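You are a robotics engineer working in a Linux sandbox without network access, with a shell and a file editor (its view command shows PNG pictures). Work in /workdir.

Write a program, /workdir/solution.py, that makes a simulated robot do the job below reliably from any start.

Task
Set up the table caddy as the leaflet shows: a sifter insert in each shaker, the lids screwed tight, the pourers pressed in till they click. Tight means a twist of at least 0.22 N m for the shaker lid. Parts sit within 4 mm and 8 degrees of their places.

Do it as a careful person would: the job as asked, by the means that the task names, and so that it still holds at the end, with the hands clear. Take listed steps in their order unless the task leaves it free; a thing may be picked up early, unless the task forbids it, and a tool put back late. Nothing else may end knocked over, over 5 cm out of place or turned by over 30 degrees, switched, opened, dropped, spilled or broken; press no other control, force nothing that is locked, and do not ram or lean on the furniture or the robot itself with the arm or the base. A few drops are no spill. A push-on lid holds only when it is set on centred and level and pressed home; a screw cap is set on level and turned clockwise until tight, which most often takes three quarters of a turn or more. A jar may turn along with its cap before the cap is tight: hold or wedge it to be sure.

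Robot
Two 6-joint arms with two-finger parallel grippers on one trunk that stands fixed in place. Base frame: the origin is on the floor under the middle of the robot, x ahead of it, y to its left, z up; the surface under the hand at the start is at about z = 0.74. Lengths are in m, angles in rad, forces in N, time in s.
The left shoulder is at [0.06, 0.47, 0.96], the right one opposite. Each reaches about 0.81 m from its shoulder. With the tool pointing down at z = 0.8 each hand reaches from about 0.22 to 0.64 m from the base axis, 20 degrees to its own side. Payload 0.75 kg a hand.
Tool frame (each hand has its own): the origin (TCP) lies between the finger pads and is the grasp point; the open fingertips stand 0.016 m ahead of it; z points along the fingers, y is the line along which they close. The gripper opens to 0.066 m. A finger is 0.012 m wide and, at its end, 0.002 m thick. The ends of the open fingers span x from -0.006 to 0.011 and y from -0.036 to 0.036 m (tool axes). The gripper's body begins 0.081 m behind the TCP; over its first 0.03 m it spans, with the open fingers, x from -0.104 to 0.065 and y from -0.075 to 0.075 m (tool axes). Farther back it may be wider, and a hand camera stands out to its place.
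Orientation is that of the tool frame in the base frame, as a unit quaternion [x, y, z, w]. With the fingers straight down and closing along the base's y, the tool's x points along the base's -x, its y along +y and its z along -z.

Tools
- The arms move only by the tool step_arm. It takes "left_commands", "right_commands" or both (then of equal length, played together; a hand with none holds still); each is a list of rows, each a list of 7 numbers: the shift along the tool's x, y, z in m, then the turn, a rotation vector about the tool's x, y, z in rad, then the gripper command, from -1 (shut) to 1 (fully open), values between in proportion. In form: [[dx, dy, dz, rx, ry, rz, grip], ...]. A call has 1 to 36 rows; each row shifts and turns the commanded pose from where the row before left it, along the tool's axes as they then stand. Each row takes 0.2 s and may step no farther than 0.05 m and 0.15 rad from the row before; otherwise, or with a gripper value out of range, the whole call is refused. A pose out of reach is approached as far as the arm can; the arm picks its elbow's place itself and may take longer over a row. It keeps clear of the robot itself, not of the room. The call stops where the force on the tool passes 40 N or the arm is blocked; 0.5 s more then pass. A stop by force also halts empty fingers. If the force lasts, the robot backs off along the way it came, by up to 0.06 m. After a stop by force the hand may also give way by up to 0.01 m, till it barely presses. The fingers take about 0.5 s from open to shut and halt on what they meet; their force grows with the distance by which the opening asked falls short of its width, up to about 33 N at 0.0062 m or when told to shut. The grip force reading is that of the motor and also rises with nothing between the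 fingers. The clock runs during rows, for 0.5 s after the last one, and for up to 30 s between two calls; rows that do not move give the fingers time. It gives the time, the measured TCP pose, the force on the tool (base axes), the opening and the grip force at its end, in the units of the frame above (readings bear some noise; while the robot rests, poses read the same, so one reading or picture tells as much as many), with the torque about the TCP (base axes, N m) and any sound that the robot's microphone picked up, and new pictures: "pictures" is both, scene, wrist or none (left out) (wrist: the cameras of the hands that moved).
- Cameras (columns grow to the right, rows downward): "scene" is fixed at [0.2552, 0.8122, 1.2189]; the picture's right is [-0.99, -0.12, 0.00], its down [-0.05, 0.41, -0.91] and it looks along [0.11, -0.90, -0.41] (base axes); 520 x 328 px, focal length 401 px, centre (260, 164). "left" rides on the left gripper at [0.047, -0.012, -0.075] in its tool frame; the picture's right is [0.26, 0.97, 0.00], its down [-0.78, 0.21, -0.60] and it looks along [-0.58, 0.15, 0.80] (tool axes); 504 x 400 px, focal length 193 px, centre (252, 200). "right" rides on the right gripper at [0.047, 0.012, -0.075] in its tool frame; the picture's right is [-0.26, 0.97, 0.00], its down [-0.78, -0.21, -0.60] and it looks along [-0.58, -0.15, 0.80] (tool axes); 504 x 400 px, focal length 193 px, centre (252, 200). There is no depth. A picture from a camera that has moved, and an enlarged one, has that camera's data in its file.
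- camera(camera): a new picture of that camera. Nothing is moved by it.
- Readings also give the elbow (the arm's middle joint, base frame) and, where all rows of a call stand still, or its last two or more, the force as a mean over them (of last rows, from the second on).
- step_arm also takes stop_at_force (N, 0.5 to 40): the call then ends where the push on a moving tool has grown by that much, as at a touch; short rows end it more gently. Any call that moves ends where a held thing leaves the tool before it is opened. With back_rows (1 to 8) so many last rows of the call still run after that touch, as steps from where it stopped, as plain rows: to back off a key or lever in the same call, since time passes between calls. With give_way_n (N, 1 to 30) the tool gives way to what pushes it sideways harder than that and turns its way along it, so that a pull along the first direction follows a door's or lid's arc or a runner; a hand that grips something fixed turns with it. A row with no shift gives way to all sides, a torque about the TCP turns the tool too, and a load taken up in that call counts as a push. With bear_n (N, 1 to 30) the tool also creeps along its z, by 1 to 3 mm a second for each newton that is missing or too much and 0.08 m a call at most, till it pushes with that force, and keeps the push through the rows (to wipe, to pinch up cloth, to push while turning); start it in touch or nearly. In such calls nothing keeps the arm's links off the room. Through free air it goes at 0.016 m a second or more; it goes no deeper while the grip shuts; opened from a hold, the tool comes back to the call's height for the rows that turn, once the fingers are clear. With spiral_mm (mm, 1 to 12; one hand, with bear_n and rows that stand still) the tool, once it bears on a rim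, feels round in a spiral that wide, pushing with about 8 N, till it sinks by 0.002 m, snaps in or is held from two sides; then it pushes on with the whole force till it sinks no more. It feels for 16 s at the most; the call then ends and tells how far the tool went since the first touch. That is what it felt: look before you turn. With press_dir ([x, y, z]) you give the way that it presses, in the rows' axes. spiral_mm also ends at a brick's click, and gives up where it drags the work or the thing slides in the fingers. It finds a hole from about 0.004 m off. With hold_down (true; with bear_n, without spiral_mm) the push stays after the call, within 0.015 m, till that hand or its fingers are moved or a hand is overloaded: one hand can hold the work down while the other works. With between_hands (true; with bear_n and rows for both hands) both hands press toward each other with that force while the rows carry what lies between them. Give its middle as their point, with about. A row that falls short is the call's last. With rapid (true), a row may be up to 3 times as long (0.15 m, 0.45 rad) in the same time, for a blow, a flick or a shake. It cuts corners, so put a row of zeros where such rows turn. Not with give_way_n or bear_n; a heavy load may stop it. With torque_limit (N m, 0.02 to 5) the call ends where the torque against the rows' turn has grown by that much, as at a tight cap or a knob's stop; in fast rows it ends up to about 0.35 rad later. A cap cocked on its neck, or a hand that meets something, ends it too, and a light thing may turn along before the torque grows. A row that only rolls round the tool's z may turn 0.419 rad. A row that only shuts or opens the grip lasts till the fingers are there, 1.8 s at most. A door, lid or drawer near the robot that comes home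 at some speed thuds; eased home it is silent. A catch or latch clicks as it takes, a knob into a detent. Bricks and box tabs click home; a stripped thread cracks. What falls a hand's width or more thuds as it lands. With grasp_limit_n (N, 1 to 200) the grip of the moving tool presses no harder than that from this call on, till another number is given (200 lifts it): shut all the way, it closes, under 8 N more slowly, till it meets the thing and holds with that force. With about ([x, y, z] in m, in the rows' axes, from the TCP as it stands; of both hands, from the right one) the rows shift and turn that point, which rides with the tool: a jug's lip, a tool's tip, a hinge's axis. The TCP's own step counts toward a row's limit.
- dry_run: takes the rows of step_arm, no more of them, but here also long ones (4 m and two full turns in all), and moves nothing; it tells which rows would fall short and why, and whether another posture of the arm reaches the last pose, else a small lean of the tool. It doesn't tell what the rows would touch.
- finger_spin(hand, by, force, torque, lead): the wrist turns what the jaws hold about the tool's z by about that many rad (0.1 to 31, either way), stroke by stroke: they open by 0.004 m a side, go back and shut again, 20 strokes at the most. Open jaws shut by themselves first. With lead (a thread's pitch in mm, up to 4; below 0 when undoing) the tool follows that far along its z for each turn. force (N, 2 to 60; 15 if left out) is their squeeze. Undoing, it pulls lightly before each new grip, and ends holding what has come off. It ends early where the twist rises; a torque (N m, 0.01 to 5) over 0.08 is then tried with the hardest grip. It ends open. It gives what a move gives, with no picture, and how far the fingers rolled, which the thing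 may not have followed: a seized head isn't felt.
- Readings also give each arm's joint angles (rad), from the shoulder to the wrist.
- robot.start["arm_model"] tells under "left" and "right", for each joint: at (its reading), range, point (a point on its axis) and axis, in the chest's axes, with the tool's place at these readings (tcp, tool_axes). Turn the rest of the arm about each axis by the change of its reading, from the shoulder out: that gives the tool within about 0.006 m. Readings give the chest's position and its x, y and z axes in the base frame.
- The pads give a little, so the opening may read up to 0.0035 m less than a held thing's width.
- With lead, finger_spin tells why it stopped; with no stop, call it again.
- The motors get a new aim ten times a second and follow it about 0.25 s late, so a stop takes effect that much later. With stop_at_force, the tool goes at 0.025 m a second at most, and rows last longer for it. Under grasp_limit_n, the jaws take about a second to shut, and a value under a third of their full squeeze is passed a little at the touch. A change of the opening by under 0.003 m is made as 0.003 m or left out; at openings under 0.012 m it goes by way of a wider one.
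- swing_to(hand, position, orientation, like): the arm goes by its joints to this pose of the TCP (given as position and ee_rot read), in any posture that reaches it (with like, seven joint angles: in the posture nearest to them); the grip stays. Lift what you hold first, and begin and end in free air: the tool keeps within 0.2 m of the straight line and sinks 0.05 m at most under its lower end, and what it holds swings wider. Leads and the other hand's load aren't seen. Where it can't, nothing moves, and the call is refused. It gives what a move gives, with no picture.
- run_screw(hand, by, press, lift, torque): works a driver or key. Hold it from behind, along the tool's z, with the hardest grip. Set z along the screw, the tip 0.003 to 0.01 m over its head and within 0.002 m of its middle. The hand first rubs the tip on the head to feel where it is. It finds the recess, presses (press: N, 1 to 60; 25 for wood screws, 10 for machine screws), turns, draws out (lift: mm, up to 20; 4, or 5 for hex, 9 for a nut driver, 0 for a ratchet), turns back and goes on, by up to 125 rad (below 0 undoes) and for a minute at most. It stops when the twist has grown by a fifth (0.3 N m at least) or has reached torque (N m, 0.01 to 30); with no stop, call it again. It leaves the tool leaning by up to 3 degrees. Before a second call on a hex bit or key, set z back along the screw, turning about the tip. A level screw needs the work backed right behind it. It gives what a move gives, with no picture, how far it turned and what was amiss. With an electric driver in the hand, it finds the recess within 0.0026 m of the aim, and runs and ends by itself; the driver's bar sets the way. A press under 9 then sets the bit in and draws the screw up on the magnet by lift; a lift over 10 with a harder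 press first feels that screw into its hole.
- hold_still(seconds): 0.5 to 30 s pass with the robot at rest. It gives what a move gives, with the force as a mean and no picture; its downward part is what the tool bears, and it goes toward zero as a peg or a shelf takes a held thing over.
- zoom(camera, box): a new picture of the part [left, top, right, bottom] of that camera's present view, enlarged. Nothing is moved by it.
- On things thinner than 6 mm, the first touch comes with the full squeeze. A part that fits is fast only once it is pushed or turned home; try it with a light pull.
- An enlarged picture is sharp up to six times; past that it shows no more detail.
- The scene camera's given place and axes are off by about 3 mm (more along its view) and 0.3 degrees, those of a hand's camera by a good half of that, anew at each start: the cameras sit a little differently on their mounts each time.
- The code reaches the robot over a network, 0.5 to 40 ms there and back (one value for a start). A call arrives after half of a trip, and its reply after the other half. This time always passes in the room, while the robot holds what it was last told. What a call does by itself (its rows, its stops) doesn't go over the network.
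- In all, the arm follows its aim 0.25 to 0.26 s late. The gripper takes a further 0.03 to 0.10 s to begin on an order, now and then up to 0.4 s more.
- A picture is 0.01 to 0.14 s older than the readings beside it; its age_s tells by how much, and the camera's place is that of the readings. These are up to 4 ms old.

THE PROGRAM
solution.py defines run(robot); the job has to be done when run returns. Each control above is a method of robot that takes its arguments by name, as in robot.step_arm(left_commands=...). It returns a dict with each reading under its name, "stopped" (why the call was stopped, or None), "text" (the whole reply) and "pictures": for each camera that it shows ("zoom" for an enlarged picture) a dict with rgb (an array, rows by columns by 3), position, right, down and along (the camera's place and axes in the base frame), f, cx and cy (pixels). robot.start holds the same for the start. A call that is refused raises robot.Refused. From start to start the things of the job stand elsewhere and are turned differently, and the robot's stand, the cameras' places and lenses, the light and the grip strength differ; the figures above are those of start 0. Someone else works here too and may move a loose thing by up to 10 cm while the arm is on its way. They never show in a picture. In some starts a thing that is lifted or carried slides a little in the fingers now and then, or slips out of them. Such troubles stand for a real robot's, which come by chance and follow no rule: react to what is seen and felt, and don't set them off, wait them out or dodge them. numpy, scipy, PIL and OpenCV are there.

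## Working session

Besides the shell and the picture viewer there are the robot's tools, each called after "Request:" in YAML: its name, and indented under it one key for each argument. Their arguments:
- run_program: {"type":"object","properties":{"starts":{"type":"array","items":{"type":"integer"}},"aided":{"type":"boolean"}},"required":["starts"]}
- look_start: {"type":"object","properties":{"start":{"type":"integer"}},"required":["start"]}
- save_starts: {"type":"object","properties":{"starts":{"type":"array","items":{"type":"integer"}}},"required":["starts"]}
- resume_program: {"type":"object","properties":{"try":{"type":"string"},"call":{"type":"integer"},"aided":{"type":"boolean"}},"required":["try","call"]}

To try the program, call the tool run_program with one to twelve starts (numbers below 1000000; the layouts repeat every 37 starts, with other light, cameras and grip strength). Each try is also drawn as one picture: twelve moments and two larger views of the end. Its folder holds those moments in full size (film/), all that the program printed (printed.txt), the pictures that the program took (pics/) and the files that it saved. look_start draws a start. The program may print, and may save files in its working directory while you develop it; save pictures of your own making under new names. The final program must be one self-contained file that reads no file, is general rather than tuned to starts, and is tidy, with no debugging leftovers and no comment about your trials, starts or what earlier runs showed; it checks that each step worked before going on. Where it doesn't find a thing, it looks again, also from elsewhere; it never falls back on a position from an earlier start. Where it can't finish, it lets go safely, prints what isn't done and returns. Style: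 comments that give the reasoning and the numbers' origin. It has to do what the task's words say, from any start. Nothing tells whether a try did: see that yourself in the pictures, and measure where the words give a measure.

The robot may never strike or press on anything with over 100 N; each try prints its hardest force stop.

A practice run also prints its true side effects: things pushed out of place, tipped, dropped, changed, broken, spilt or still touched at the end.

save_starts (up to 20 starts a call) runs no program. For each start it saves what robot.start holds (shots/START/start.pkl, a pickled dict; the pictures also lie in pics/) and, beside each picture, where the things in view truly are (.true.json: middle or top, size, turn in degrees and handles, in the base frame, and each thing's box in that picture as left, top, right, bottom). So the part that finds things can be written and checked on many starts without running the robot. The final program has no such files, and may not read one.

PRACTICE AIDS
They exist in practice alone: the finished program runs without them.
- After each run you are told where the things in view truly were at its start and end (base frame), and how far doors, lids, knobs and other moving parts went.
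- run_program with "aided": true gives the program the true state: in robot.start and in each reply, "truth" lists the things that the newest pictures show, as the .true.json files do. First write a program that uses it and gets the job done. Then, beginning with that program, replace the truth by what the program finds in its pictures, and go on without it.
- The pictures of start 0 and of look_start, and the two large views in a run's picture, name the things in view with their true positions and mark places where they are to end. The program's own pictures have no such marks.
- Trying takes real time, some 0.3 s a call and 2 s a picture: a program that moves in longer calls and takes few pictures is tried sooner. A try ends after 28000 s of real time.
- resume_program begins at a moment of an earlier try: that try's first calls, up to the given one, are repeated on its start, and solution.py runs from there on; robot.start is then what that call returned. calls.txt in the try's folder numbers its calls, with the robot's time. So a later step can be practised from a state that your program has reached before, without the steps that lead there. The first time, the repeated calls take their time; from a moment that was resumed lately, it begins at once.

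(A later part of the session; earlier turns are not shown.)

```bash
cd /workdir; cat src/70_*.py
```

```text
# ---------------------------------------------------------------- the job
# Where each hand looks from: x, y counted outward, z, then its yaw, lean and the lean's heading.
# All of them are 0.1 m or more above the tallest part, and show each spot from several sides.
SURVEY = [(0.46, 0.30, 1.03, -1.4, 0, 0), (0.44, 0.12, 0.99, -0.7, 0.2, 0.8), (0.33, 0.16, 1.05, 0, 0, 0),
          (0.27, 0.28, 1.0, 0, 0.5, 0), (0.33, 0.45, 1.0, -1.0, 0.5, -1.0), (0.45, 0.46, 1.0, -1.7, 0.4, -1.7),
          (0.55, 0.46, 1.0, -0.9, 0.5, -0.9), (0.52, 0.48, 1.02, 0, 0.3, 0), (0.56, 0.29, 1.0, 0, 0.45, 0),
          (0.48, 0.13, 1.0, 0, 0.4, 0), (0.52, 0.22, 1.0, 0.9, 0.45, 0.9), (0.36, 0.12, 1.0, 1.0, 0.5, 1.0),
          (0.33, 0.05, 0.98, 0.4, 0.4, 0.3), (0.42, 0.10, 0.99, 1.3, 0.25, 1.5), (0.47, 0.08, 0.98, 2.5, 0.45, 0.5),
          (0.63, 0.31, 1.0, 2.8, 0.3, 0.2)]
PARKING = (0.25, 0.48, 1.08)
# N m. Brisk strokes end at SNUG; a slow push then has to reach the 0.22 asked for, with a margin.
SNUG, TIGHT = 0.2, 0.26
THREAD_PITCH, THREAD_LENGTH = 0.003, 0.006  # a lid takes two turns
TAPS = np.array([0, 1, -1, 2, -2, 0.5, -0.5, 3, -3]) * 0.0012  # the slot is 1.5 mm wider than the card
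POURER_PLAY = 0.004  # a loose pourer stands this far above its place


class Mishap(Exception):
    """Something was not as planned. What has been learnt is in the world, to plan anew from."""


class Job:
    def __init__(self, robot):
        self.arms = [Arm(robot, name) for name in ("left", "right")]
        self.world, self.surveys, self.looked_again = None, 0, False
        self.lost = self.trouble = None  # a part to search for, and what last went wrong

    # -------- moving through free air

    def move(self, arm, goal):
        if arm.adrift:
            arm.fix_aim()
        way = [(goal, 1.0)]
        if self.world:
            body = hand_points(max(arm.opening, arm.gap))
            if arm.load:
                body = np.vstack([body, apply(inv(arm.hold), body_points(arm.load.kind))])
            way = route(arm, self.world.heights(arm.load), arm.goal, goal, body)
        note("way", len(way), [s for _, s in way])  #D
        for T, speed in way:
            arm.travel(T, speed)

    def park(self, arm):
        T = side_pose(arm, *PARKING)
        if norm(between(arm.goal, T)) > 0.05:
            self.move(arm, T)

    def go(self, arm, goal):
        self.park(next(other for other in self.arms if other is not arm))
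        self.move(arm, goal)

    # -------- finding things

    def wide_look(self, arm, T):
        """The whole picture, and its upper quarters enlarged: the fingers fill the lower ones."""
        arm.opening = FULL_GAP
        self.go(arm, T)
        arm.rest()
        return [arm.look(), arm.look((0, 0, 0.5, 0.5)), arm.look((0.5, 0, 1, 0.5))]

    def survey(self):
        """The board lies to the right of the robot's middle, so the outer poses are shifted that way.
        Each new survey turns the hands a little, to see what the last one could not."""
        turn, views = (0, -0.35, 0.35)[self.surveys % 3], []
        self.surveys += 1
        for arm, (x, y, z, yaw, *lean) in itertools.product(self.arms, SURVEY):
            T = side_pose(arm, x, y + 0.03 * arm.side * (y > 0.2), z, yaw + turn, *lean)
            if not turn or np.isfinite(strain(arm, T)):
                views += self.wide_look(arm, T)
        return views

    def look_round(self, target, radius, count):
        views = []
        for arm, T in viewpoints(self.arms, self.world.heights(), target, count, 0.17 + 0.5 * radius):
            arm.opening = FULL_GAP
            self.go(arm, T)
            arm.rest()
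            views.append(arm.look_at(target, radius))
        return views

    def get_to_know(self):
        for arm in self.arms:
            arm.errors = np.zeros_like(arm.errors)
        views = self.survey()
        found = calibrate(views[::3], self.arms)
        if found is None:
            raise Mishap("the caddy is not to be seen")
        for view in views:
            view.T = view.true_pose()
        world = World(found[1], found[0])
        world.tray, world.leaflet = find_tray(views[::3], world), find_leaflet(views[::3], world)
        if world.tray is None:
            raise Mishap("the tray is not to be seen")
        self.world = world
        self.complete(views)

    def complete(self, views):
        """Finds the parts that are lacking in a survey, with a closer look at faint sightings."""
        world = self.world
        known, world.doubts = list(world.parts), []
        for match, kind, middle in find_parts(views, world)[:6]:
            if kind in world.lacking:
                note("faint", kind.name, match, middle)  #D
                find_parts(self.look_round(middle, 0.07, 3), world, middle, 0.03)
        world.holders += [(p.kind, p.pose) for p in world.of(*HOLDERS) if p not in known and p.pose[2, 2] > 0.99]
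        note("found", len(world.parts), [k.name for k in world.lacking])  #D

    def search(self, part):
        """For a part that is not where it was: first nearby, as it may have been moved by 0.1 m."""
        world = self.world
        world.parts.remove(part)
        known, middle = list(world.parts), np.r_[part.middle[:2], BOARD_Z + 0.02]
        world.doubts = [level(ring(0.14) + middle[:2], BOARD_Z + part.kind.height)]
        views = [view for arm, T in viewpoints(self.arms, world.heights(), middle + UP * part.kind.height, 4)
                 for view in self.wide_look(arm, T)]
        world.doubts = []
        find_parts(views, world, middle, 0.16)
        if part.kind in world.lacking:
            self.complete(self.survey())
        for found in world.of(part.kind):
            if found not in known:
                note("REFOUND", found.kind.name, found.middle, found.middle - part.middle, found.pose[2, 2])  #D
                if norm(found.middle - part.middle) < 0.01:
                    found.trusted, found.failed = True, part.failed

    # -------- close looks

    def close_look(self, arm, part):
        arm.rest()
        return [arm.look_at(part.middle, part.kind.radius + 0.012)]

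    def close_looks(self, arm, part):
        """The card stands edge-on to the hand that grips it, so it is also seen from either side."""
        here, views = arm.goal, []
        if part.kind is CARD:
            poses = here @ pose([[0, 0.08, 0], [0, -0.08, 0]])
            for T in poses[np.isfinite(effort(arm, self.world.heights(), poses, arm.opening))]:
                self.move(arm, T)
                views += self.close_look(arm, part)
            self.move(arm, here)
        return views + self.close_look(arm, part)

    def confirm(self, part, views):
        """Measures a part anew from close by."""
        match, T = locate_part(self.world, part, views)
        note("confirm", part.kind.name, match, between(part.pose, T) * DEG)  #D
        if match > 0.6 * part.kind.sure:
            part.pose = T
        elif not (part.trusted or self.world.on_caddy(part.pose)):
            self.lost = part
            raise Mishap(f"the {part.kind.name} has moved")

    def check_hold(self, arm):
        """Measures how the part lies in the fingers. Returns whether it has slid or pivoted."""
        part, before = arm.load, arm.hold
        arm.rest()
        if arm.gap < NO_GAP:
            raise Mishap(f"the {part.kind.name} has slipped out")
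        view = arm.look_at(apply(arm.load_pose, part.kind.middle), part.kind.radius + 0.012)
        match, hold = locate_held(arm, view)
        note("held", match, between(inv(arm.hold), inv(hold)) * DEG, arm.gap)  #D
        if match > 0.7 * part.kind.sure:
            arm.hold = hold
        part.pose = arm.load_pose
        change = between(before, arm.hold)
        return norm(change[:3]) > 0.005 or norm(change[3:]) > 0.12

    def sight(self, arm, T):
        """Measures the caddy anew. Returns a pose that rides on it, as it lies for this arm."""
        world, local = self.world, inv(self.world.caddy) @ T
        arm.rest()
        views = [arm.look()]
        match, caddy = locate_caddy(world, views, T[:3, 3])
        note("caddy", match, between(T, caddy @ local) * DEG)  #D
        if match < 0.4:
            match, caddy = max((match + 0.1, caddy), find_caddy(world, views, T[:3, 3]), key=lambda f: f[0])
            note("caddy wide", match, between(T, caddy @ local) * DEG)  #D
        if match < 0.35:
            return T
        world.move_caddy(caddy)
        if norm((caddy @ local - T)[:3, 3]) > 0.02:
            raise Mishap("the caddy has moved")
        return caddy @ local

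    def inspect(self, arm, part, doubtful=False):
        """Checks that a part sits in its place, to the task's 4 mm and 8 degrees. One picture may be
        off by as much, so a doubt is settled from three more sides. Returns its pose if it sits badly."""
        seen = copy.copy(part)
        seen.pose = self.sight(arm, part.pose)
        match, error = seating_error(self.world, seen, self.close_looks(arm, part))
        note("SEATED", part.kind.name, part.seat.name, match, error * DEG)  #D
        if doubtful or match < 0.8 * part.kind.sure or norm(error[:3]) > 0.005 or norm(error[3:]) > 0.12:
            match, error = seating_error(self.world, part, self.look_round(part.middle, part.kind.radius + 0.02, 3))
            note("AGAIN", match, error * DEG)  #D
            if match < 0.5 * part.kind.sure:
                self.lost = part
                raise Mishap(f"the {part.kind.name} is not in its place")
            if norm(error[:3]) > 0.004 or norm(error[3:]) > 0.14:
                return nudged(pose(part.middle), error) @ pose(-part.middle) @ part.pose
        return None

    # -------- taking and putting

    def reach(self, arm, T, width):
        """The last stretch to a grasp, slowly; then the fingers shut. Returns the miss, in tool axes."""
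        arm.engaged, arm.width = True, width
        arm.line(backed(T, 0.012), step=0.008)
        arm.trim()
        arm.line(T, step=0.005)
        miss = between(np.eye(4), inv(T) @ arm.pose)
        note("at", miss * DEG)  #D
        arm.grip(0)
        arm.rest()
        note("grip", arm.gap, width, between(T, arm.pose) * DEG)  #D
        return miss

    def lift(self, arm):
        """Out of a holder or a pocket, which are 0.02 m deep at most."""
        arm.line(shifted(arm.goal, UP * 0.028), step=0.007)
        arm.engaged = False

    def let_go(self, arm):
        """The hand first stops pushing, so that it does not spring against the part as it opens."""
        arm.load = None
        arm.line(arm.pose)
        arm.grip(max(opening_for(arm.width), arm.opening))
        self.draw_back(arm)

    def draw_back(self, arm):
        T, arm.engaged = arm.goal, False
        arm.line(backed(T, 0.015), step=0.008)
        arm.line(backed(T, STAND_OFF), step=0.02)

    def aim_at(self, leg, views):
        """The tool's pose for a grasp, by close looks at the part."""
        part = leg.part
        self.confirm(part, views)
        T, heights = part.pose @ leg.hold, self.world.heights(part, *(part.seat.under if part.seat else []))
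        room = effort(leg.arm, heights, T[None], leg.arm.opening, (0, 0.02, 0.045))
        if not np.isfinite(room) or norm(between(leg.arm.goal, T)[3:]) > 0.4:
            raise Mishap(f"the {part.kind.name} needs another grasp")
        return T

    def fetch(self, leg):
        arm, part = leg.arm, leg.part
        arm.opening = opening_for(leg.width)
        self.go(arm, backed(part.pose @ leg.hold, STAND_OFF))
        views = self.close_looks(arm, part)
        arm.line(backed(self.aim_at(leg, views), 0.03), step=0.015)
        arm.engaged, arm.width = True, leg.width
        arm.trim()
        T = self.aim_at(leg, views + self.close_look(arm, part))
        part.failed.append(T)  # until it is known to have worked
        miss = self.reach(arm, T, leg.width)
        if not grips(part.kind, leg.width, arm.gap):
            part.trusted = False
            raise Mishap(f"the fingers missed the {part.kind.name}")
        # The pads centre the part and square it; the rest of the hand's miss stays in the hold.
        arm.load, arm.hold, arm.taken_at = part, leg.hold @ nudged(np.eye(4), miss * [1, 0, 1, 0, 1, 0]), T
        part.seat, part.done, part.turned, part.failed, part.trusted = None, False, 0.0, [], False
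        self.lift(arm)

    def set_down(self, arm, goal, anyhow=False):
        part = arm.load
        sunk = part.kind in HOLDERS or (self.world.on_caddy(goal) and goal[2, 3] < CADDY_Z - 0.01)
        self.go(arm, shifted(goal, UP * (0.025 + 0.02 * sunk)) @ arm.hold)
        arm.trim()
        if not anyhow and self.check_hold(arm) and not self.has_room(arm, [goal]):
            raise Mishap(f"the {part.kind.name} has slid in the fingers")
        if self.world.on_caddy(goal):
            goal = self.sight(arm, goal)
        arm.engaged = True
        arm.line(shifted(goal, UP * (0.008 + 0.018 * sunk)) @ arm.hold, step=0.008)
        arm.trim()
        try:
            arm.line(shifted(goal, -UP * 0.002) @ arm.hold, step=0.004)
        except Stopped:
            pass  # it has landed early
        note("down", between(goal, arm.load_pose) * DEG)  #D
        part.pose = shifted(goal, (arm.load_pose - goal)[:3, 3] * [1, 1, 0])
        self.let_go(arm)
        self.confirm(part, self.close_looks(arm, part))

    def has_room(self, arm, poses, *without):
        heights = self.world.heights(arm.load, *without)
        return np.isfinite(effort(arm, heights, np.array(poses) @ arm.hold, opening_for(arm.width))).all()

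    def set_aside(self, arm):
        """Frees a hand: with the part upright, or else tilted as it is held, or else back where it was."""
        part = arm.load
        heights = self.world.heights(part)
        held = arm.load_pose[:3, :3]
        for stance in (None, [R @ held for R in turned(2 * np.pi, 12)]):
            poses = put_downs(self.world, heights, part.kind, stance)
            if stance is None:
                count = round(2 * np.pi / part.kind.period) if part.kind.period else 12
                poses = np.vstack([poses @ pose(R=R) for R in turned(2 * np.pi, count)])
            cost = effort(arm, heights, poses @ arm.hold, opening_for(arm.width), (0, 0.03, STAND_OFF))
            if np.isfinite(cost).any():
                return self.set_down(arm, poses[(cost + 5 * norm(poses[:, :3, 3] - part.middle)).argmin()])
        self.set_down(arm, arm.taken_at @ inv(arm.hold), True)

    def ease_in(self, arm, seat, mouth):
        """Returns the mouth as it was felt if the part has gone in, else None."""
        inside, dip, past, upright = EASING[seat.kind][2:]
        way, deep = np.sign(inside), seat.depth - POURER_PLAY * (seat.kind is POURER)

        def at(share, slide, rise, aside=0.0):
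            return shifted(tipped(seat, arm, share, slide, rise, mouth), mouth[:3, 1] * aside) @ arm.hold

        def offset():
            return (arm.load_pose - mouth)[:3, 3]

        def dips(*poses):
            arm.line(*poses, step=0.004)
            note(" dip", between(arm.goal, arm.pose) * DEG, offset() @ mouth[:3, 1] * 1e3)  #D
            return arm.pose[2, 3] - arm.goal[2, 3] < 0.003

        arm.engaged = True
        arm.line(at(1, -inside, 0.006), step=0.006)
        arm.trim()
        if seat.kind is CARD:  # its slot is too narrow to be sure of, so the corner taps for it
            for aside in TAPS:
                if dips(at(1, -inside, -dip / 2, aside)) and dips(at(1, -inside, -dip, aside)):
                    break
                arm.line(at(1, -inside, 0.005, aside), step=0.006)
            else:
                return None
            mouth = shifted(mouth, mouth[:3, 1] * (offset() @ mouth[:3, 1]))
        else:
            dips(at(1, -inside, -dip))
        arm.line(at(1, way * past, -dip), step=0.002)
        arm.line(at(0, way * past * 0.6, -upright), step=0.003)
        note(" up", offset() * 1e3)  #D
        # The wall has shown where the mouth is; the part goes down with a little play from it.
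        mouth = shifted(mouth, offset() * [1, 1, 0] - low_side(seat, arm) * way * past * 0.35)
        for depth in sorted({min(deep, 0.011), deep}):  # a part that is caught is not forced
            T = shifted(mouth, -UP * depth)
            arm.line(T @ arm.hold, step=0.004)
            note(" in", offset() * 1e3, arm.reply[arm.name + "_ft_force"])  #D
            if -offset()[2] < depth - 0.0035 and seat.kind is not CARD:  # a turn to and fro frees it
                arm.line(*(T @ pose(R=rot_z(a)) @ arm.hold for a in (0.06, -0.06, 0)), step=0.004)
                note(" wiggle", offset() * 1e3)  #D
            if -offset()[2] < depth * 0.75 - 0.003:
                return None
        return mouth

    def click_home(self, arm, T):
        """A pourer snaps in at about 14 N. Returns whether it has."""
        for force in (4, 10, 16, 22, 28):
            clicked = arm.clicks
            try:
                arm.press(T, force)
            except Stopped:
                break
            note(" press", force, between(T, arm.pose) * DEG, arm.reply.get("heard"))  #D
            if clicked:
                break
        return arm.clicks > 0

    def put_in(self, arm, seat, goal):
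        part, turn = arm.load, inv(seat.pose) @ goal
        for attempt in range(3):
            hover = tipped(seat, arm, rise=0.022, mouth=seat.mouth @ turn) @ arm.hold
            if attempt:
                self.lift(arm)
                arm.line(hover, step=0.008)
            else:
                self.go(arm, hover)
            arm.trim()
            if self.check_hold(arm) and not self.has_room(arm, [seat.pose @ turn, tipped(seat, arm) @ turn], *seat.under):
                raise Mishap(f"the {part.kind.name} has slid in the fingers")
            arm.clicks = 0
            mouth = self.ease_in(arm, seat, self.sight(arm, seat.mouth @ turn))
            if mouth is not None:
                break
        else:
            raise Mishap(f"the {part.kind.name} does not go in")
        # A pourer that only waits here is still turned wrongly, and stays loose.
        part.done = part.kind is not POURER or bool(
            turn[0, 0] > 0.99 and self.click_home(arm, shifted(mouth, -UP * seat.depth) @ arm.hold))
        part.pose, part.seat = shifted(seat.pose @ turn, UP * POURER_PLAY * (not part.done)), seat
        self.let_go(arm)
        astray = self.inspect(arm, part) if part.done else None
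        if astray is not None and part.kind is not POURER:  # which would now lift its cruet along
            part.pose, part.done = astray, False
            raise Mishap(f"the {part.kind.name} sits badly")

    def tighten(self, lid):
        """Stroke by stroke; the square pocket keeps the shaker from turning along."""
        arm, holds = twist_plan(self.world, self.arms, lid)
        if arm is None:
            raise Mishap("no hand can turn the lid")
        stroke, push = np.arange(1, 2 * len(holds) - 1) * np.pi / 24, np.arange(1, 13) * np.pi / 96
        note("twist", arm.name, stroke[-1], holds[0, 2, 2])  #D

        def sunk(more):
            return min(THREAD_PITCH * (lid.turned + more) / (2 * np.pi), THREAD_LENGTH)

        def at(angle, more=0.0):
            return pose(top[:3, 3] - UP * sunk(more), rot_z(-angle) @ top[:3, :3]) @ holds[0]

        arm.opening = LID_OPENING
        self.go(arm, backed(lid.pose @ holds[0], STAND_OFF))
        top = shifted(self.sight(arm, lid.pose), UP * sunk(0))
        arm.engaged, arm.width = True, GRASPS[LID].width[0]
        arm.line(backed(at(0), 0.02), step=0.015)
        arm.trim()
        arm.line(at(0), step=0.006)
        snug, snugs = False, 0
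        while True:
            arm.trim()
            arm.grip(0)
            if not grips(LID, arm.width, arm.gap):
                raise Mishap("the fingers missed the lid")
            held = arm.pose
            stopped = arm.twist([at(a, a) for a in (push if snug else stroke)], TIGHT if snug else SNUG)
            angle = wrap(heading(at(0)[:, 1]) - heading(arm.pose[:, 1]) - 1) + 1
            drift = norm(((arm.pose - held) @ inv(holds[0]))[:2, 3])
            lid.pose = shifted(lid.pose, UP * (sunk(0) - sunk(angle)))
            lid.turned += angle
            note(" stroke", angle, lid.turned, snug, stopped, arm.gap, drift * 1e3, between(at(angle), arm.pose) * DEG, arm.reply[arm.name + "_torque"][2])  #D
            if drift > 0.012:
                raise Mishap("the lid drags the hand aside")
            arm.grip(LID_OPENING)
            # Weak fingers may slip before the slow push is felt; brisk strokes overshoot, and so do as well.
            snugs += stopped
            if (snug and stopped) or snugs > 3 or lid.turned > 7 * np.pi:
                break
            snug = stopped
            arm.line(*[at(a) for a in np.linspace(angle, 0, int(abs(angle) / 0.125) + 2)])
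        self.draw_back(arm)
        note("TIGHT", lid.turned, snugs)  #D
        lid.pose, lid.tight = shifted(lid.pose, UP * (sunk(0) - THREAD_LENGTH)), True
        doubtful = not 3 * np.pi < lid.turned < 6 * np.pi
        astray = self.inspect(arm, lid, doubtful)
        if doubtful and astray is not None:
            lid.pose, lid.done, lid.tight = astray, False, False
            raise Mishap("the lid has not taken the thread")

    def slide_caddy(self):
        plan = slide_plan(self.world, self.arms)
        if plan is None:
            return
        shift, arm, T, width = plan
        note("SLIDE", arm.name, shift, T[:3, 3])  #D
        arm.opening = opening_for(width)
        self.go(arm, backed(T, STAND_OFF))
        T = self.sight(arm, T)
        self.reach(arm, T, width)
        if not grips(None, width, arm.gap):
            raise Mishap("the fingers missed the caddy's wall")
        hold = inv(self.world.caddy) @ arm.pose
        goal = arm.pose[:3, 3] + shift
        for _ in range(3):  # the soft arm lags behind its aim
            miss = (goal - arm.pose[:3, 3]) * [1, 1, 0]
            if norm(miss) > 0.003:
                arm.line(shifted(arm.goal, miss), step=0.004)
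                self.world.move_caddy(arm.pose @ inv(hold))
                note(" slid", (goal - arm.pose[:3, 3]) * 1e3, arm.reply[arm.name + "_ft_force"])  #D
        self.let_go(arm)
        self.sight(arm, self.world.caddy)

    # -------- the whole

    def recover(self):
        """Frees the hands, and finds what has been lost."""
        for arm in self.arms:
            if arm.load:
                arm.grip(0)
                arm.load.pose = arm.load_pose
                if arm.gap < NO_GAP:
                    self.lost, arm.load = arm.load, None
            if arm.engaged:
                arm.engaged = False
                if arm.load:
                    self.lift(arm)
                else:
                    self.let_go(arm)
            if arm.load:
                self.set_aside(arm)
        if self.lost:
            part, self.lost = self.lost, None
            self.search(part)

    def advance(self, seats):
        """One move towards finishing these seats. Returns whether there was one."""
        world = self.world
        loose = [s.occupant for s in seats if s.filled and not s.finished]
        if loose:
            self.tighten(loose[0])
            return True
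        empty = [s for s in seats if not s.filled and (s.below is None or s.below.filled)]
        leg = Planner(world, self.arms).next_leg([(p, s) for s in empty for p in world.of(s.kind) if not p.done])
        if leg is None:
            if empty and not self.looked_again:  # a part may be lacking, or things may stand otherwise than known
                views, self.looked_again = self.survey(), True
                world.parts = [p for p in world.parts if world.on_caddy(p.pose) or p.kind not in [s.kind for s in empty]]
                self.complete(views)
                return True
            return False
        note("LEG", leg.part.kind.name, leg.arm.name, leg.cost, leg.width, apply(leg.hold, UP * PAD)[2], np.arctan2(-leg.hold[2, 0], -leg.hold[2, 2]), leg.part.middle, leg.seat and leg.seat.name, leg.goal[:3, 3])  #D
        self.fetch(leg)
        if leg.seat:
            self.put_in(leg.arm, leg.seat, leg.goal)
        else:
            self.set_down(leg.arm, leg.goal)
        return True

    def persist(self, times, action, *args):
        """Repeats an action while it has more to do or goes wrong, so many times at most."""
        for _ in range(times):
            try:
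                self.recover()
                checkpoint(self)  #D
                if not action(*args):
                    return
            except (Mishap, Stopped) as trouble:
                note("TROUBLE", str(trouble))  #D
                self.trouble = str(trouble)

    def work(self):
        if self.world is None:
            self.persist(3, self.get_to_know)
        for seats in self.world.steps if self.world else []:
            self.looked_again = False
            if seats[0].kind in (SHAKERS[0], POT) and not all(s.filled for s in seats):
                self.persist(2, self.slide_caddy)
            self.persist(4 * len(seats) + 6, self.advance, seats)
        for arm in self.arms:
            self.persist(3, self.park, arm)
        if self.world is None:
            print(f"Nothing is done: {self.trouble}.")
            return
        left = [s.name if s.below is None else f"{s.kind.name} of the {s.name}"
                for seats in self.world.steps for s in seats if not s.finished]
        print("Not done: " + ", ".join(left) + "." if left else "The caddy is set up.")


def run(robot):
    Job(robot).work()
```

```bash
cd /workdir; cat src/61_*.py src/58_*.py src/55_*.py
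```

```text
# ---------------------------------------------------------------- close looks at known things

def without_nearer(view, parts, middle=None):
    """A copy of a view less the parts that stand nearer than a place, or less all of them."""
    view = view.copy()
    limit = np.inf if middle is None else norm(middle - view.eye) - 1e-4
    hide([view], [s for p in parts if norm(p.middle - view.eye) < limit for s in p.solids])
    return view


def agreement(members, moves, straddle):
    """From 0 to 1 for each move: how well the members (shape, pose, view) show after it."""
    good, seen = np.hstack([sum(np.array(shape.evidence(view, np.float32(some @ T), straddle)) for shape, T, view in members)
                            for some in np.array_split(moves, len(moves) // 600 + 1)])
    return good / (seen + 0.02)


def locate(members, middle, search, sigma):
    """Tries a grid of shifts and turns as wide as `search`, then fits. Returns the match and the move."""
    twists = grid(*(span(far, step) for far, step in zip(search, [0.0025] * 3 + [0.05] * 3)))
    moves = pose(middle + twists[:, :3], Rotation.from_rotvec(twists[:, 3:]).as_matrix()) @ pose(-middle)
    scores = agreement(members, moves, 0.003) * (1 - 0.002 * norm(twists / sigma) ** 2)
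    move = fit_edges(members, middle, sigma, x=twists[scores.argmax()])
    return agreement(members, move[None], 0.002)[0], move


def locate_part(world, part, views):
    """A part that rests on something. Returns the match and its pose."""
    views = [without_nearer(v, world.parts, part.middle) for v in views]
    turns, tilt = bool(part.kind.period) or part.pose[2, 2] < 0.99, tilt_play(part.kind, part.pose)
    starts, found = [part.pose], []
    if abs(part.pose[2, 2]) < 0.1:  # which end of a lying part is which shows best from close by
        centre = apply(part.pose, np.average(part.shape.points, 0, part.shape.weight))
        starts.append(pose(centre, rot_z(np.pi)) @ pose(-centre) @ part.pose)
    for T in starts:
        match, move = locate([(part.shape, T, v) for v in views], apply(T, part.kind.middle),
                             [0.0075, 0.0075, 0, *tilt * (part.kind is CARD), 0.15 * turns],
                             [0.004, 0.004, 0.0005 if part.kind is CARD else 0.001, *tilt, 0.08 if turns else FIXED])
        found.append((match - 0.03 * len(found), move @ T))
    return max(found, key=lambda f: f[0])


def locate_held(arm, view):
    """The pads fix a part across the fingers, but it may slide and pivot between them. That is rare,
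    and edges behind it can mislead, so the farther it would have gone, the better it has to match.
    Returns the match and the tool's pose in the part's frame."""
    kind, T = arm.load.kind, inv(arm.hold)
    shape = HELD.get(kind, kind.shape)
    if kind is POURER:  # its rubber gives
        shape = shape.squeezed(T[1, :3], min(arm.gap / arm.width, 1))
    pads = pose(UP * PAD, rot_y(np.arctan2(T[0, 2], T[2, 2])))  # with z along the part
    view, T = view.copy(), inv(pads) @ T
    view.T = inv(arm.pose @ pads) @ view.T
    pivot = 0.6 if kind in SHAKERS + CRUETS else 0.15  # only a bottle is heavy enough to swing far
    twists = grid(span(0.01, 0.002), [0], span(0.012, 0.002), [0], span(pivot, 0.05), [0])
    moves = pose(twists[:, :3], rot_y(twists[:, 4]))
    unusual = np.log1p(norm(twists / [0.0025, 1, 0.0025, 1, 0.05, 1]) ** 2)
    good, seen = shape.evidence(view, np.float32(moves @ T), 0.002)
    k = (good / (np.maximum(seen, seen[unusual.argmin()]) + 0.02) - 0.07 * unusual).argmax()  # showing less is no merit
    slid = unusual[k] > 1.4
    T = moves[k] @ T if slid else T
    T = fit_edges([(shape, T, view)], np.zeros(3),
                  [0.0015, 0.001, 0.0015, 0.012, 0.04 if slid else 0.015, 0.05 if kind is POURER else 0.012]) @ T
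    return agreement([(shape, T, view)], np.eye(4)[None], 0.002)[0], inv(pads @ T)


def locate_caddy(world, views, middle):
    """The caddy with all that sits in it. Returns the match and its pose as these views have it;
    its height and tilt take up what error the arm still has in this posture."""
    members = [(CADDY, world.caddy, without_nearer(v, world.parts)) for v in views]
    members += [(p.shape, p.pose, without_nearer(v, world.parts, p.middle)) for v in views for p in world.parts if p.done]
    match, move = locate(members, middle, [0.005, 0.005, 0, 0, 0, 0.05], [0.004, 0.004, 0.0012, 0.006, 0.006, 0.03])
    return match, move @ world.caddy


def find_caddy(world, views, middle):
    """For a caddy that may have slid by 0.1 m and turned. Returns the match and its pose.
    A shift by one pocket looks much alike, so the best few places are compared with its parts in it."""
    last = world.caddy
    tries = grid(span(0.11, 0.005), span(0.11, 0.005), span(0.4, 0.05))
    poses = pose(last[:3, 3] + tries * [1, 1, 0], rot_z(tries[:, 2] + heading(last[:, 0])))
    scores, found = CADDY.match(views, poses, 0.005), []
    for _ in range(3):
        k = scores.argmax()
        world.move_caddy(poses[k])
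        found.append(locate_caddy(world, views, middle))
        scores[norm(tries - tries[k]) < 0.06] = 0
    world.move_caddy(last)
    return max(found, key=lambda f: f[0])


def seating_error(world, part, views):
    """The match of a part in its seat, and the twist from where it belongs to where it is."""
    members = [(part.shape, part.pose, without_nearer(v, world.parts, part.middle)) for v in views]
    match, move = locate(members, part.middle, [0, 0, 0.005, 0, 0, 0], [0.002, 0.002, 0.004, 0.08, 0.08, 0.08 if part.kind.period else FIXED])
    return match, between(pose(part.middle), move @ pose(part.middle))
# ---------------------------------------------------------------- what stands where
TRAY_Z, TRAY_SIZE = 0.758, np.array([0.13, 0.195])
POCKET_DEPTH = 0.020
HOLDERS = {CARD: grid([-0.04, 0.04], [-0.011, 0.011], [0.012]), POURER: level(ring(0.012, 8), 0.018)}  # on the tray
MAP_CORNER, MAP_STEP, MAP_SHAPE = np.array([0.0, -0.9]), 0.003, (360, 600)
MARGINS = (0.002, 0.005, 0.010, 0.020)  # room kept to the side, from the least to the wanted


def past_edge(T, size, points):
    """How far points lie outside a level oblong; below zero within it."""
    return (abs(apply(inv(T), points)[..., :2]) - size / 2).max(-1)


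class Part:
    """A part of the job. `seat` is the place that it sits in; it is `done` once it stays there."""

    def __init__(self, kind, T):
        self.kind, self.pose, self.seat, self.done = kind, T, None, False
        self.turned, self.tight = 0.0, False  # for a lid
        self.failed = []  # tool poses at which taking it has gone wrong
        self.trusted = False  # whether a search has shown it where a close look did not

    @property
    def middle(self):
        return apply(self.pose, self.kind.middle)

    @property
    def shape(self):
        return self.kind.seated if self.seat else self.kind.shape

    @property
    def solids(self):
        return [apply(self.pose, s) for s in self.kind.solids]


class Seat:
    """A place that takes a part: a pocket of the caddy, or the top of what sits in the seat `below`."""

    def __init__(self, world, kind, below=None):
        self.world, self.kind, self.below = world, kind, below
        # How far the part's foot goes down past the mouth. A lid comes onto the insert's flange.
        self.depth = {INSERT: 0.0074, LID: 0.0106, POURER: 0.0178}.get(kind, POCKET_DEPTH)
        if below is None:
            self.name, self.local = kind.name, pose([*PLACES[kind.name][:2], 0])
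        else:
            self.name, self.local = below.name, shifted(below.local, UP * (below.kind.height - below.depth))

    @property
    def mouth(self):
        """The part's pose as its foot is about to go in."""
        return self.world.caddy @ self.local

    @property
    def pose(self):
        return shifted(self.mouth, -UP * self.depth)

    @property
    def occupant(self):
        return next((p for p in self.world.parts if p.seat is self), None)

    @property
    def under(self):
        return [] if self.below is None else [self.below.occupant] + self.below.under

    @property
    def filled(self):
        return self.occupant is not None and self.occupant.done

    @property
    def finished(self):
        return self.filled and (self.kind is not LID or self.occupant.tight)


class Heights:
    """How high the things reach over each spot of the table, widened by each of the MARGINS."""

    def __init__(self, solids, sill):
        self.sill = sill
        heights = np.zeros(MAP_SHAPE, np.float32)
        for corners in sorted(solids, key=lambda s: s[:, 2].max()):
            cells = np.round(((corners[:, :2] - MAP_CORNER) / MAP_STEP - 0.5) * 16).astype(np.int32)
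            cv2.fillConvexPoly(heights, cv2.convexHull(cells[:, ::-1].copy()), float(corners[:, 2].max()), shift=4)
        self.plain = heights.ravel()
        self.wide = []
        for margin in MARGINS:  # filling has already added half a cell
            n = int(margin / MAP_STEP)
            disc = norm(grid(span(n, 1), span(n, 1))) <= n + 0.3
            self.wide.append(cv2.dilate(heights, disc.reshape(2 * n + 1, -1).astype(np.uint8)).ravel())

    @staticmethod
    def cells(x, y):
        i = np.clip((x - MAP_CORNER[0]) / MAP_STEP, 0, MAP_SHAPE[0] - 1).astype(np.int32)
        j = np.clip((y - MAP_CORNER[1]) / MAP_STEP, 0, MAP_SHAPE[1] - 1).astype(np.int32)
        return i * MAP_SHAPE[1] + j

    def room(self, poses, points, spare=0.0):
        """How many of the MARGINS a body keeps at each pose; `spare` is its room beneath."""
        points = np.float32(np.c_[points, np.ones(len(points))].T)
        kept = np.zeros(len(poses), int)
        for k in range(0, len(poses), 1000):
            x, y, z = (np.float32(poses[k:k + 1000, axis]) @ points for axis in range(3))
            z[(y < self.sill) & (abs(z - 1.017) < 0.035)] = 0  # the window's sill juts out of the wall
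            cells, z = self.cells(x, y), z - np.float32(spare)
            kept[k:k + 1000] = sum((wide.take(cells) < z).all(1) for wide in self.wide)
        return kept


class World:
    """Poses of the board's top, the caddy, the tray and the leaflet; and the parts."""

    def __init__(self, board, caddy):
        self.board, self.caddy = board, caddy
        self.tray = self.leaflet = None
        self.first_caddy = caddy
        self.holders, self.parts = [], []  # holders: (kind, the pose of a part that stands in it)
        self.doubts = []  # blocks in which a lost part may stand
        shakers, cruets = ([Seat(self, kind) for kind in kinds] for kinds in (SHAKERS, CRUETS))
        inserts = [Seat(self, INSERT, seat) for seat in shakers]
        # The leaflet's steps, in its order.
        self.steps = [shakers, inserts, [Seat(self, LID, seat) for seat in inserts], [Seat(self, POT)],
                      [Seat(self, CARD)], cruets, [Seat(self, POURER, seat) for seat in cruets]]

    def move_caddy(self, T):
        """It stays level on the board, and takes its parts along."""
        move = flat_pose(*T[:2, 3], heading(T[:, 0]), CADDY_Z) @ inv(self.caddy)
        for part in self.parts:
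            if self.on_caddy(part.pose):
                part.pose = move @ part.pose
        self.caddy = move @ self.caddy

    def on_caddy(self, T):
        return past_edge(self.caddy, CADDY_SIZE, T[:3, 3]) < -0.003

    def of(self, *kinds):
        return [p for p in self.parts if p.kind in kinds]

    @property
    def lacking(self):
        return [kind for kind, count in WANTED.items() if len(self.of(kind)) < count]

    def is_free(self, name):
        return not any(p.seat and p.seat.name == name for p in self.parts)

    def caddy_solid(self, top=0.0):
        return apply(self.caddy, grid([-0.145, 0.145], [-0.08, 0.08], [BOARD_Z - CADDY_Z, top]))

    def furniture(self):
        """The room's measures are counted from the board's middle, as pictures of it give them."""
        solids = [apply(self.board, s) for s in (
            grid([-0.21, 1], [-1, 1], [TABLE_Z - BOARD_Z]),
            grid([-0.16, 0.16], [-0.44, 0.44], [0]),
            grid([-1, 1], [-1, -0.6], [2]),  # the wall
            grid([0.05, 0.35], [0.54, 0.85], [0.06]))]  # the towel
        solids.append(grid([0, 0.13], [-0.3, 0.3], [2]))  # the robot's own trunk
        if self.tray is not None:
            solids.append(apply(self.tray, grid(*np.outer(TRAY_SIZE / 2, [-1, 1]), [0])))
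        if self.leaflet is not None:  # as steps, and as a block over its stand
            solids += [apply(self.leaflet, grid([x - 0.01, 0.22], [-0.215, 0.215], [1.73 * x + 0.005]))
                       for x in np.arange(1, 16) / 100]
        return solids + [apply(T, HOLDERS[kind]) for kind, T in self.holders] + self.doubts

    def heights(self, *without, caddy_top=0.0):
        return Heights(self.furniture() + [self.caddy_solid(caddy_top)]
                       + [s for p in self.parts if p not in without for s in p.solids], self.board[1, 3] - 0.545)
# ---------------------------------------------------------------- the kinds of parts

def tilted(angle, count):
    """Tipped by an angle towards each of several headings."""
    return [rot_z(a) @ rot_y(angle) for a in np.arange(count) * 2 * np.pi / count]


def turned(period, count):
    return [rot_z(a) for a in np.arange(count) * period / count]


def sketch(edges, count=48):
    """A few pieces that stand for them all in a first, wide search."""
    edges = [e for e in edges if e[5] != "glass" and (not e[4].any() or e[4][2] == 1)]
    total = np.cumsum([e[6] for e in edges])
    picked = np.unique(np.searchsorted(total, (np.arange(count) + 0.5) / count * total[-1]))
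    return [(*edges[k][:6], total[-1] / len(picked)) for k in picked]


class Kind:
    """solids: (outline, from, to) in mm, which together hold the part.
    period: the turn about z after which it is the same again; 0 for a round part.
    key: a paint that few other things have. stances: the ways it may stand or lie.
    sure: a match that only the true part reaches; other places stay under 0.7 of it."""

    def __init__(self, name, edges, solids, period, key, stances, sure, sunk=22):
        self.name, self.period, self.key, self.stances, self.sure = name, period, key, stances, sure
        self.shape, self.sketch = Shape(edges), Shape(sketch(edges))
        # What still shows once it is in its place.
        self.seated = Shape([e for e in edges if e[0][2] > sunk])
        self.solids = [np.vstack([level(outline, z0), level(outline, z1)]) / 1000 for outline, z0, z1 in solids]
        self.hull = np.vstack(self.solids)
        self.height = self.hull[:, 2].max()
        self.middle = UP * self.height / 2
        self.radius = norm(self.hull - self.middle).max()


# A bottle is square with cut corners. It stands, lies on a side, or lies on a cut corner.
BODY = np.array([(22.5, 17.5), (17.5, 22.5), (-17.5, 22.5), (-22.5, 17.5)])
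BODY = np.vstack([BODY, -BODY])
BOTTLE_STANCES = [turned(np.pi / 2, 6), tilted(np.pi / 2, 24), [R @ rot_z(np.pi / 4) for R in tilted(np.pi / 2, 24)]]


def shaker(name, label, contents):
    return Kind(name, bottle_edges(label, contents, 34.2, 21.3, 51.5, 65, 78, 19, 16),
                [(BODY, 0, 60), (ring(19, 12), 60, 78)], np.pi / 2, label, BOTTLE_STANCES, 0.4)


def cruet(name, label, contents):
    return Kind(name, bottle_edges(label, contents, 63, 20.6, 79, 106, 122, 12.2, 8.7),
                [(BODY, 0, 90), (ring(19, 12), 90, 100), (ring(12.2, 12), 100, 122)], np.pi / 2, label,
                BOTTLE_STANCES, 0.4)


SHAKERS = [shaker("chilli flakes", "red", "flakes"), shaker("oregano", "green", "oregano"),
           shaker("cheese", "yellow", "cheese"), shaker("salt", "blue", "salt")]
CRUETS = [cruet("olive oil", "green", "olive"), cruet("chilli oil", "red", "red oil"),
          cruet("vinegar", "purple", "vinegar")]
# Lids and inserts that have slid off the board lean on its edge.
INSERT = Kind("insert", insert_edges(), [(ring(15, 12), 0, 7.4), (ring(18, 12), 7.4, 13)], 0, None,
              [[np.eye(3)], tilted(0.8, 12)], 0.55, 7)
LID = Kind("lid", lid_edges(), [(ring(23, 12), 0, 20)], 0, None, [[np.eye(3)], tilted(0.53, 12)], 0.65, -1)
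POT = Kind("toothpicks", pot_edges(), [(ring(15, 12), 0, 44), (ring(12, 12), 44, 62)], 0, None,
           [[np.eye(3)], tilted(np.pi / 2, 18), tilted(0.55, 8)], 0.45)
CARD = Kind("card", card_edges(), [(SHEET, 0, 100)], np.pi, None,
            [[R @ rot_x(lean) for R in turned(np.pi, 18) for lean in (0, -0.08, 0.08)]], 0.3)
POURER = Kind("pourer", pourer_edges(), [(ring(8.5, 12), 0, 18), (ring(12.1, 12), 18, 30), (ring(8, 8) + (3.5, 0), 30, 64)],
              2 * np.pi, None, [[np.eye(3)]], 0.45, 17)
WANTED = {**dict.fromkeys(SHAKERS + CRUETS, 1), LID: 4, INSERT: 4, POURER: 3, CARD: 1, POT: 1}
# In the hand, a pale wall is seen from close by and mirrors the board; toothpicks hide the pot's far rim.
HELD = {INSERT: Shape(tube(18, 7.4, 12.2, "mirror", 0.7, (True, False)) + disc(18, 12.6, "white")
                      + skyline(18.1, 12.6, "mirror", 0.7) + tube(15, 0.5, 7.4, "mirror", 0.7, (True, False))),
        POT: Shape(tube(15, 0, 42.5, "mirror", 1.0, (True, True)))}
CADDY, LEAFLET = Shape(caddy_edges()), Shape(leaflet_edges())
```

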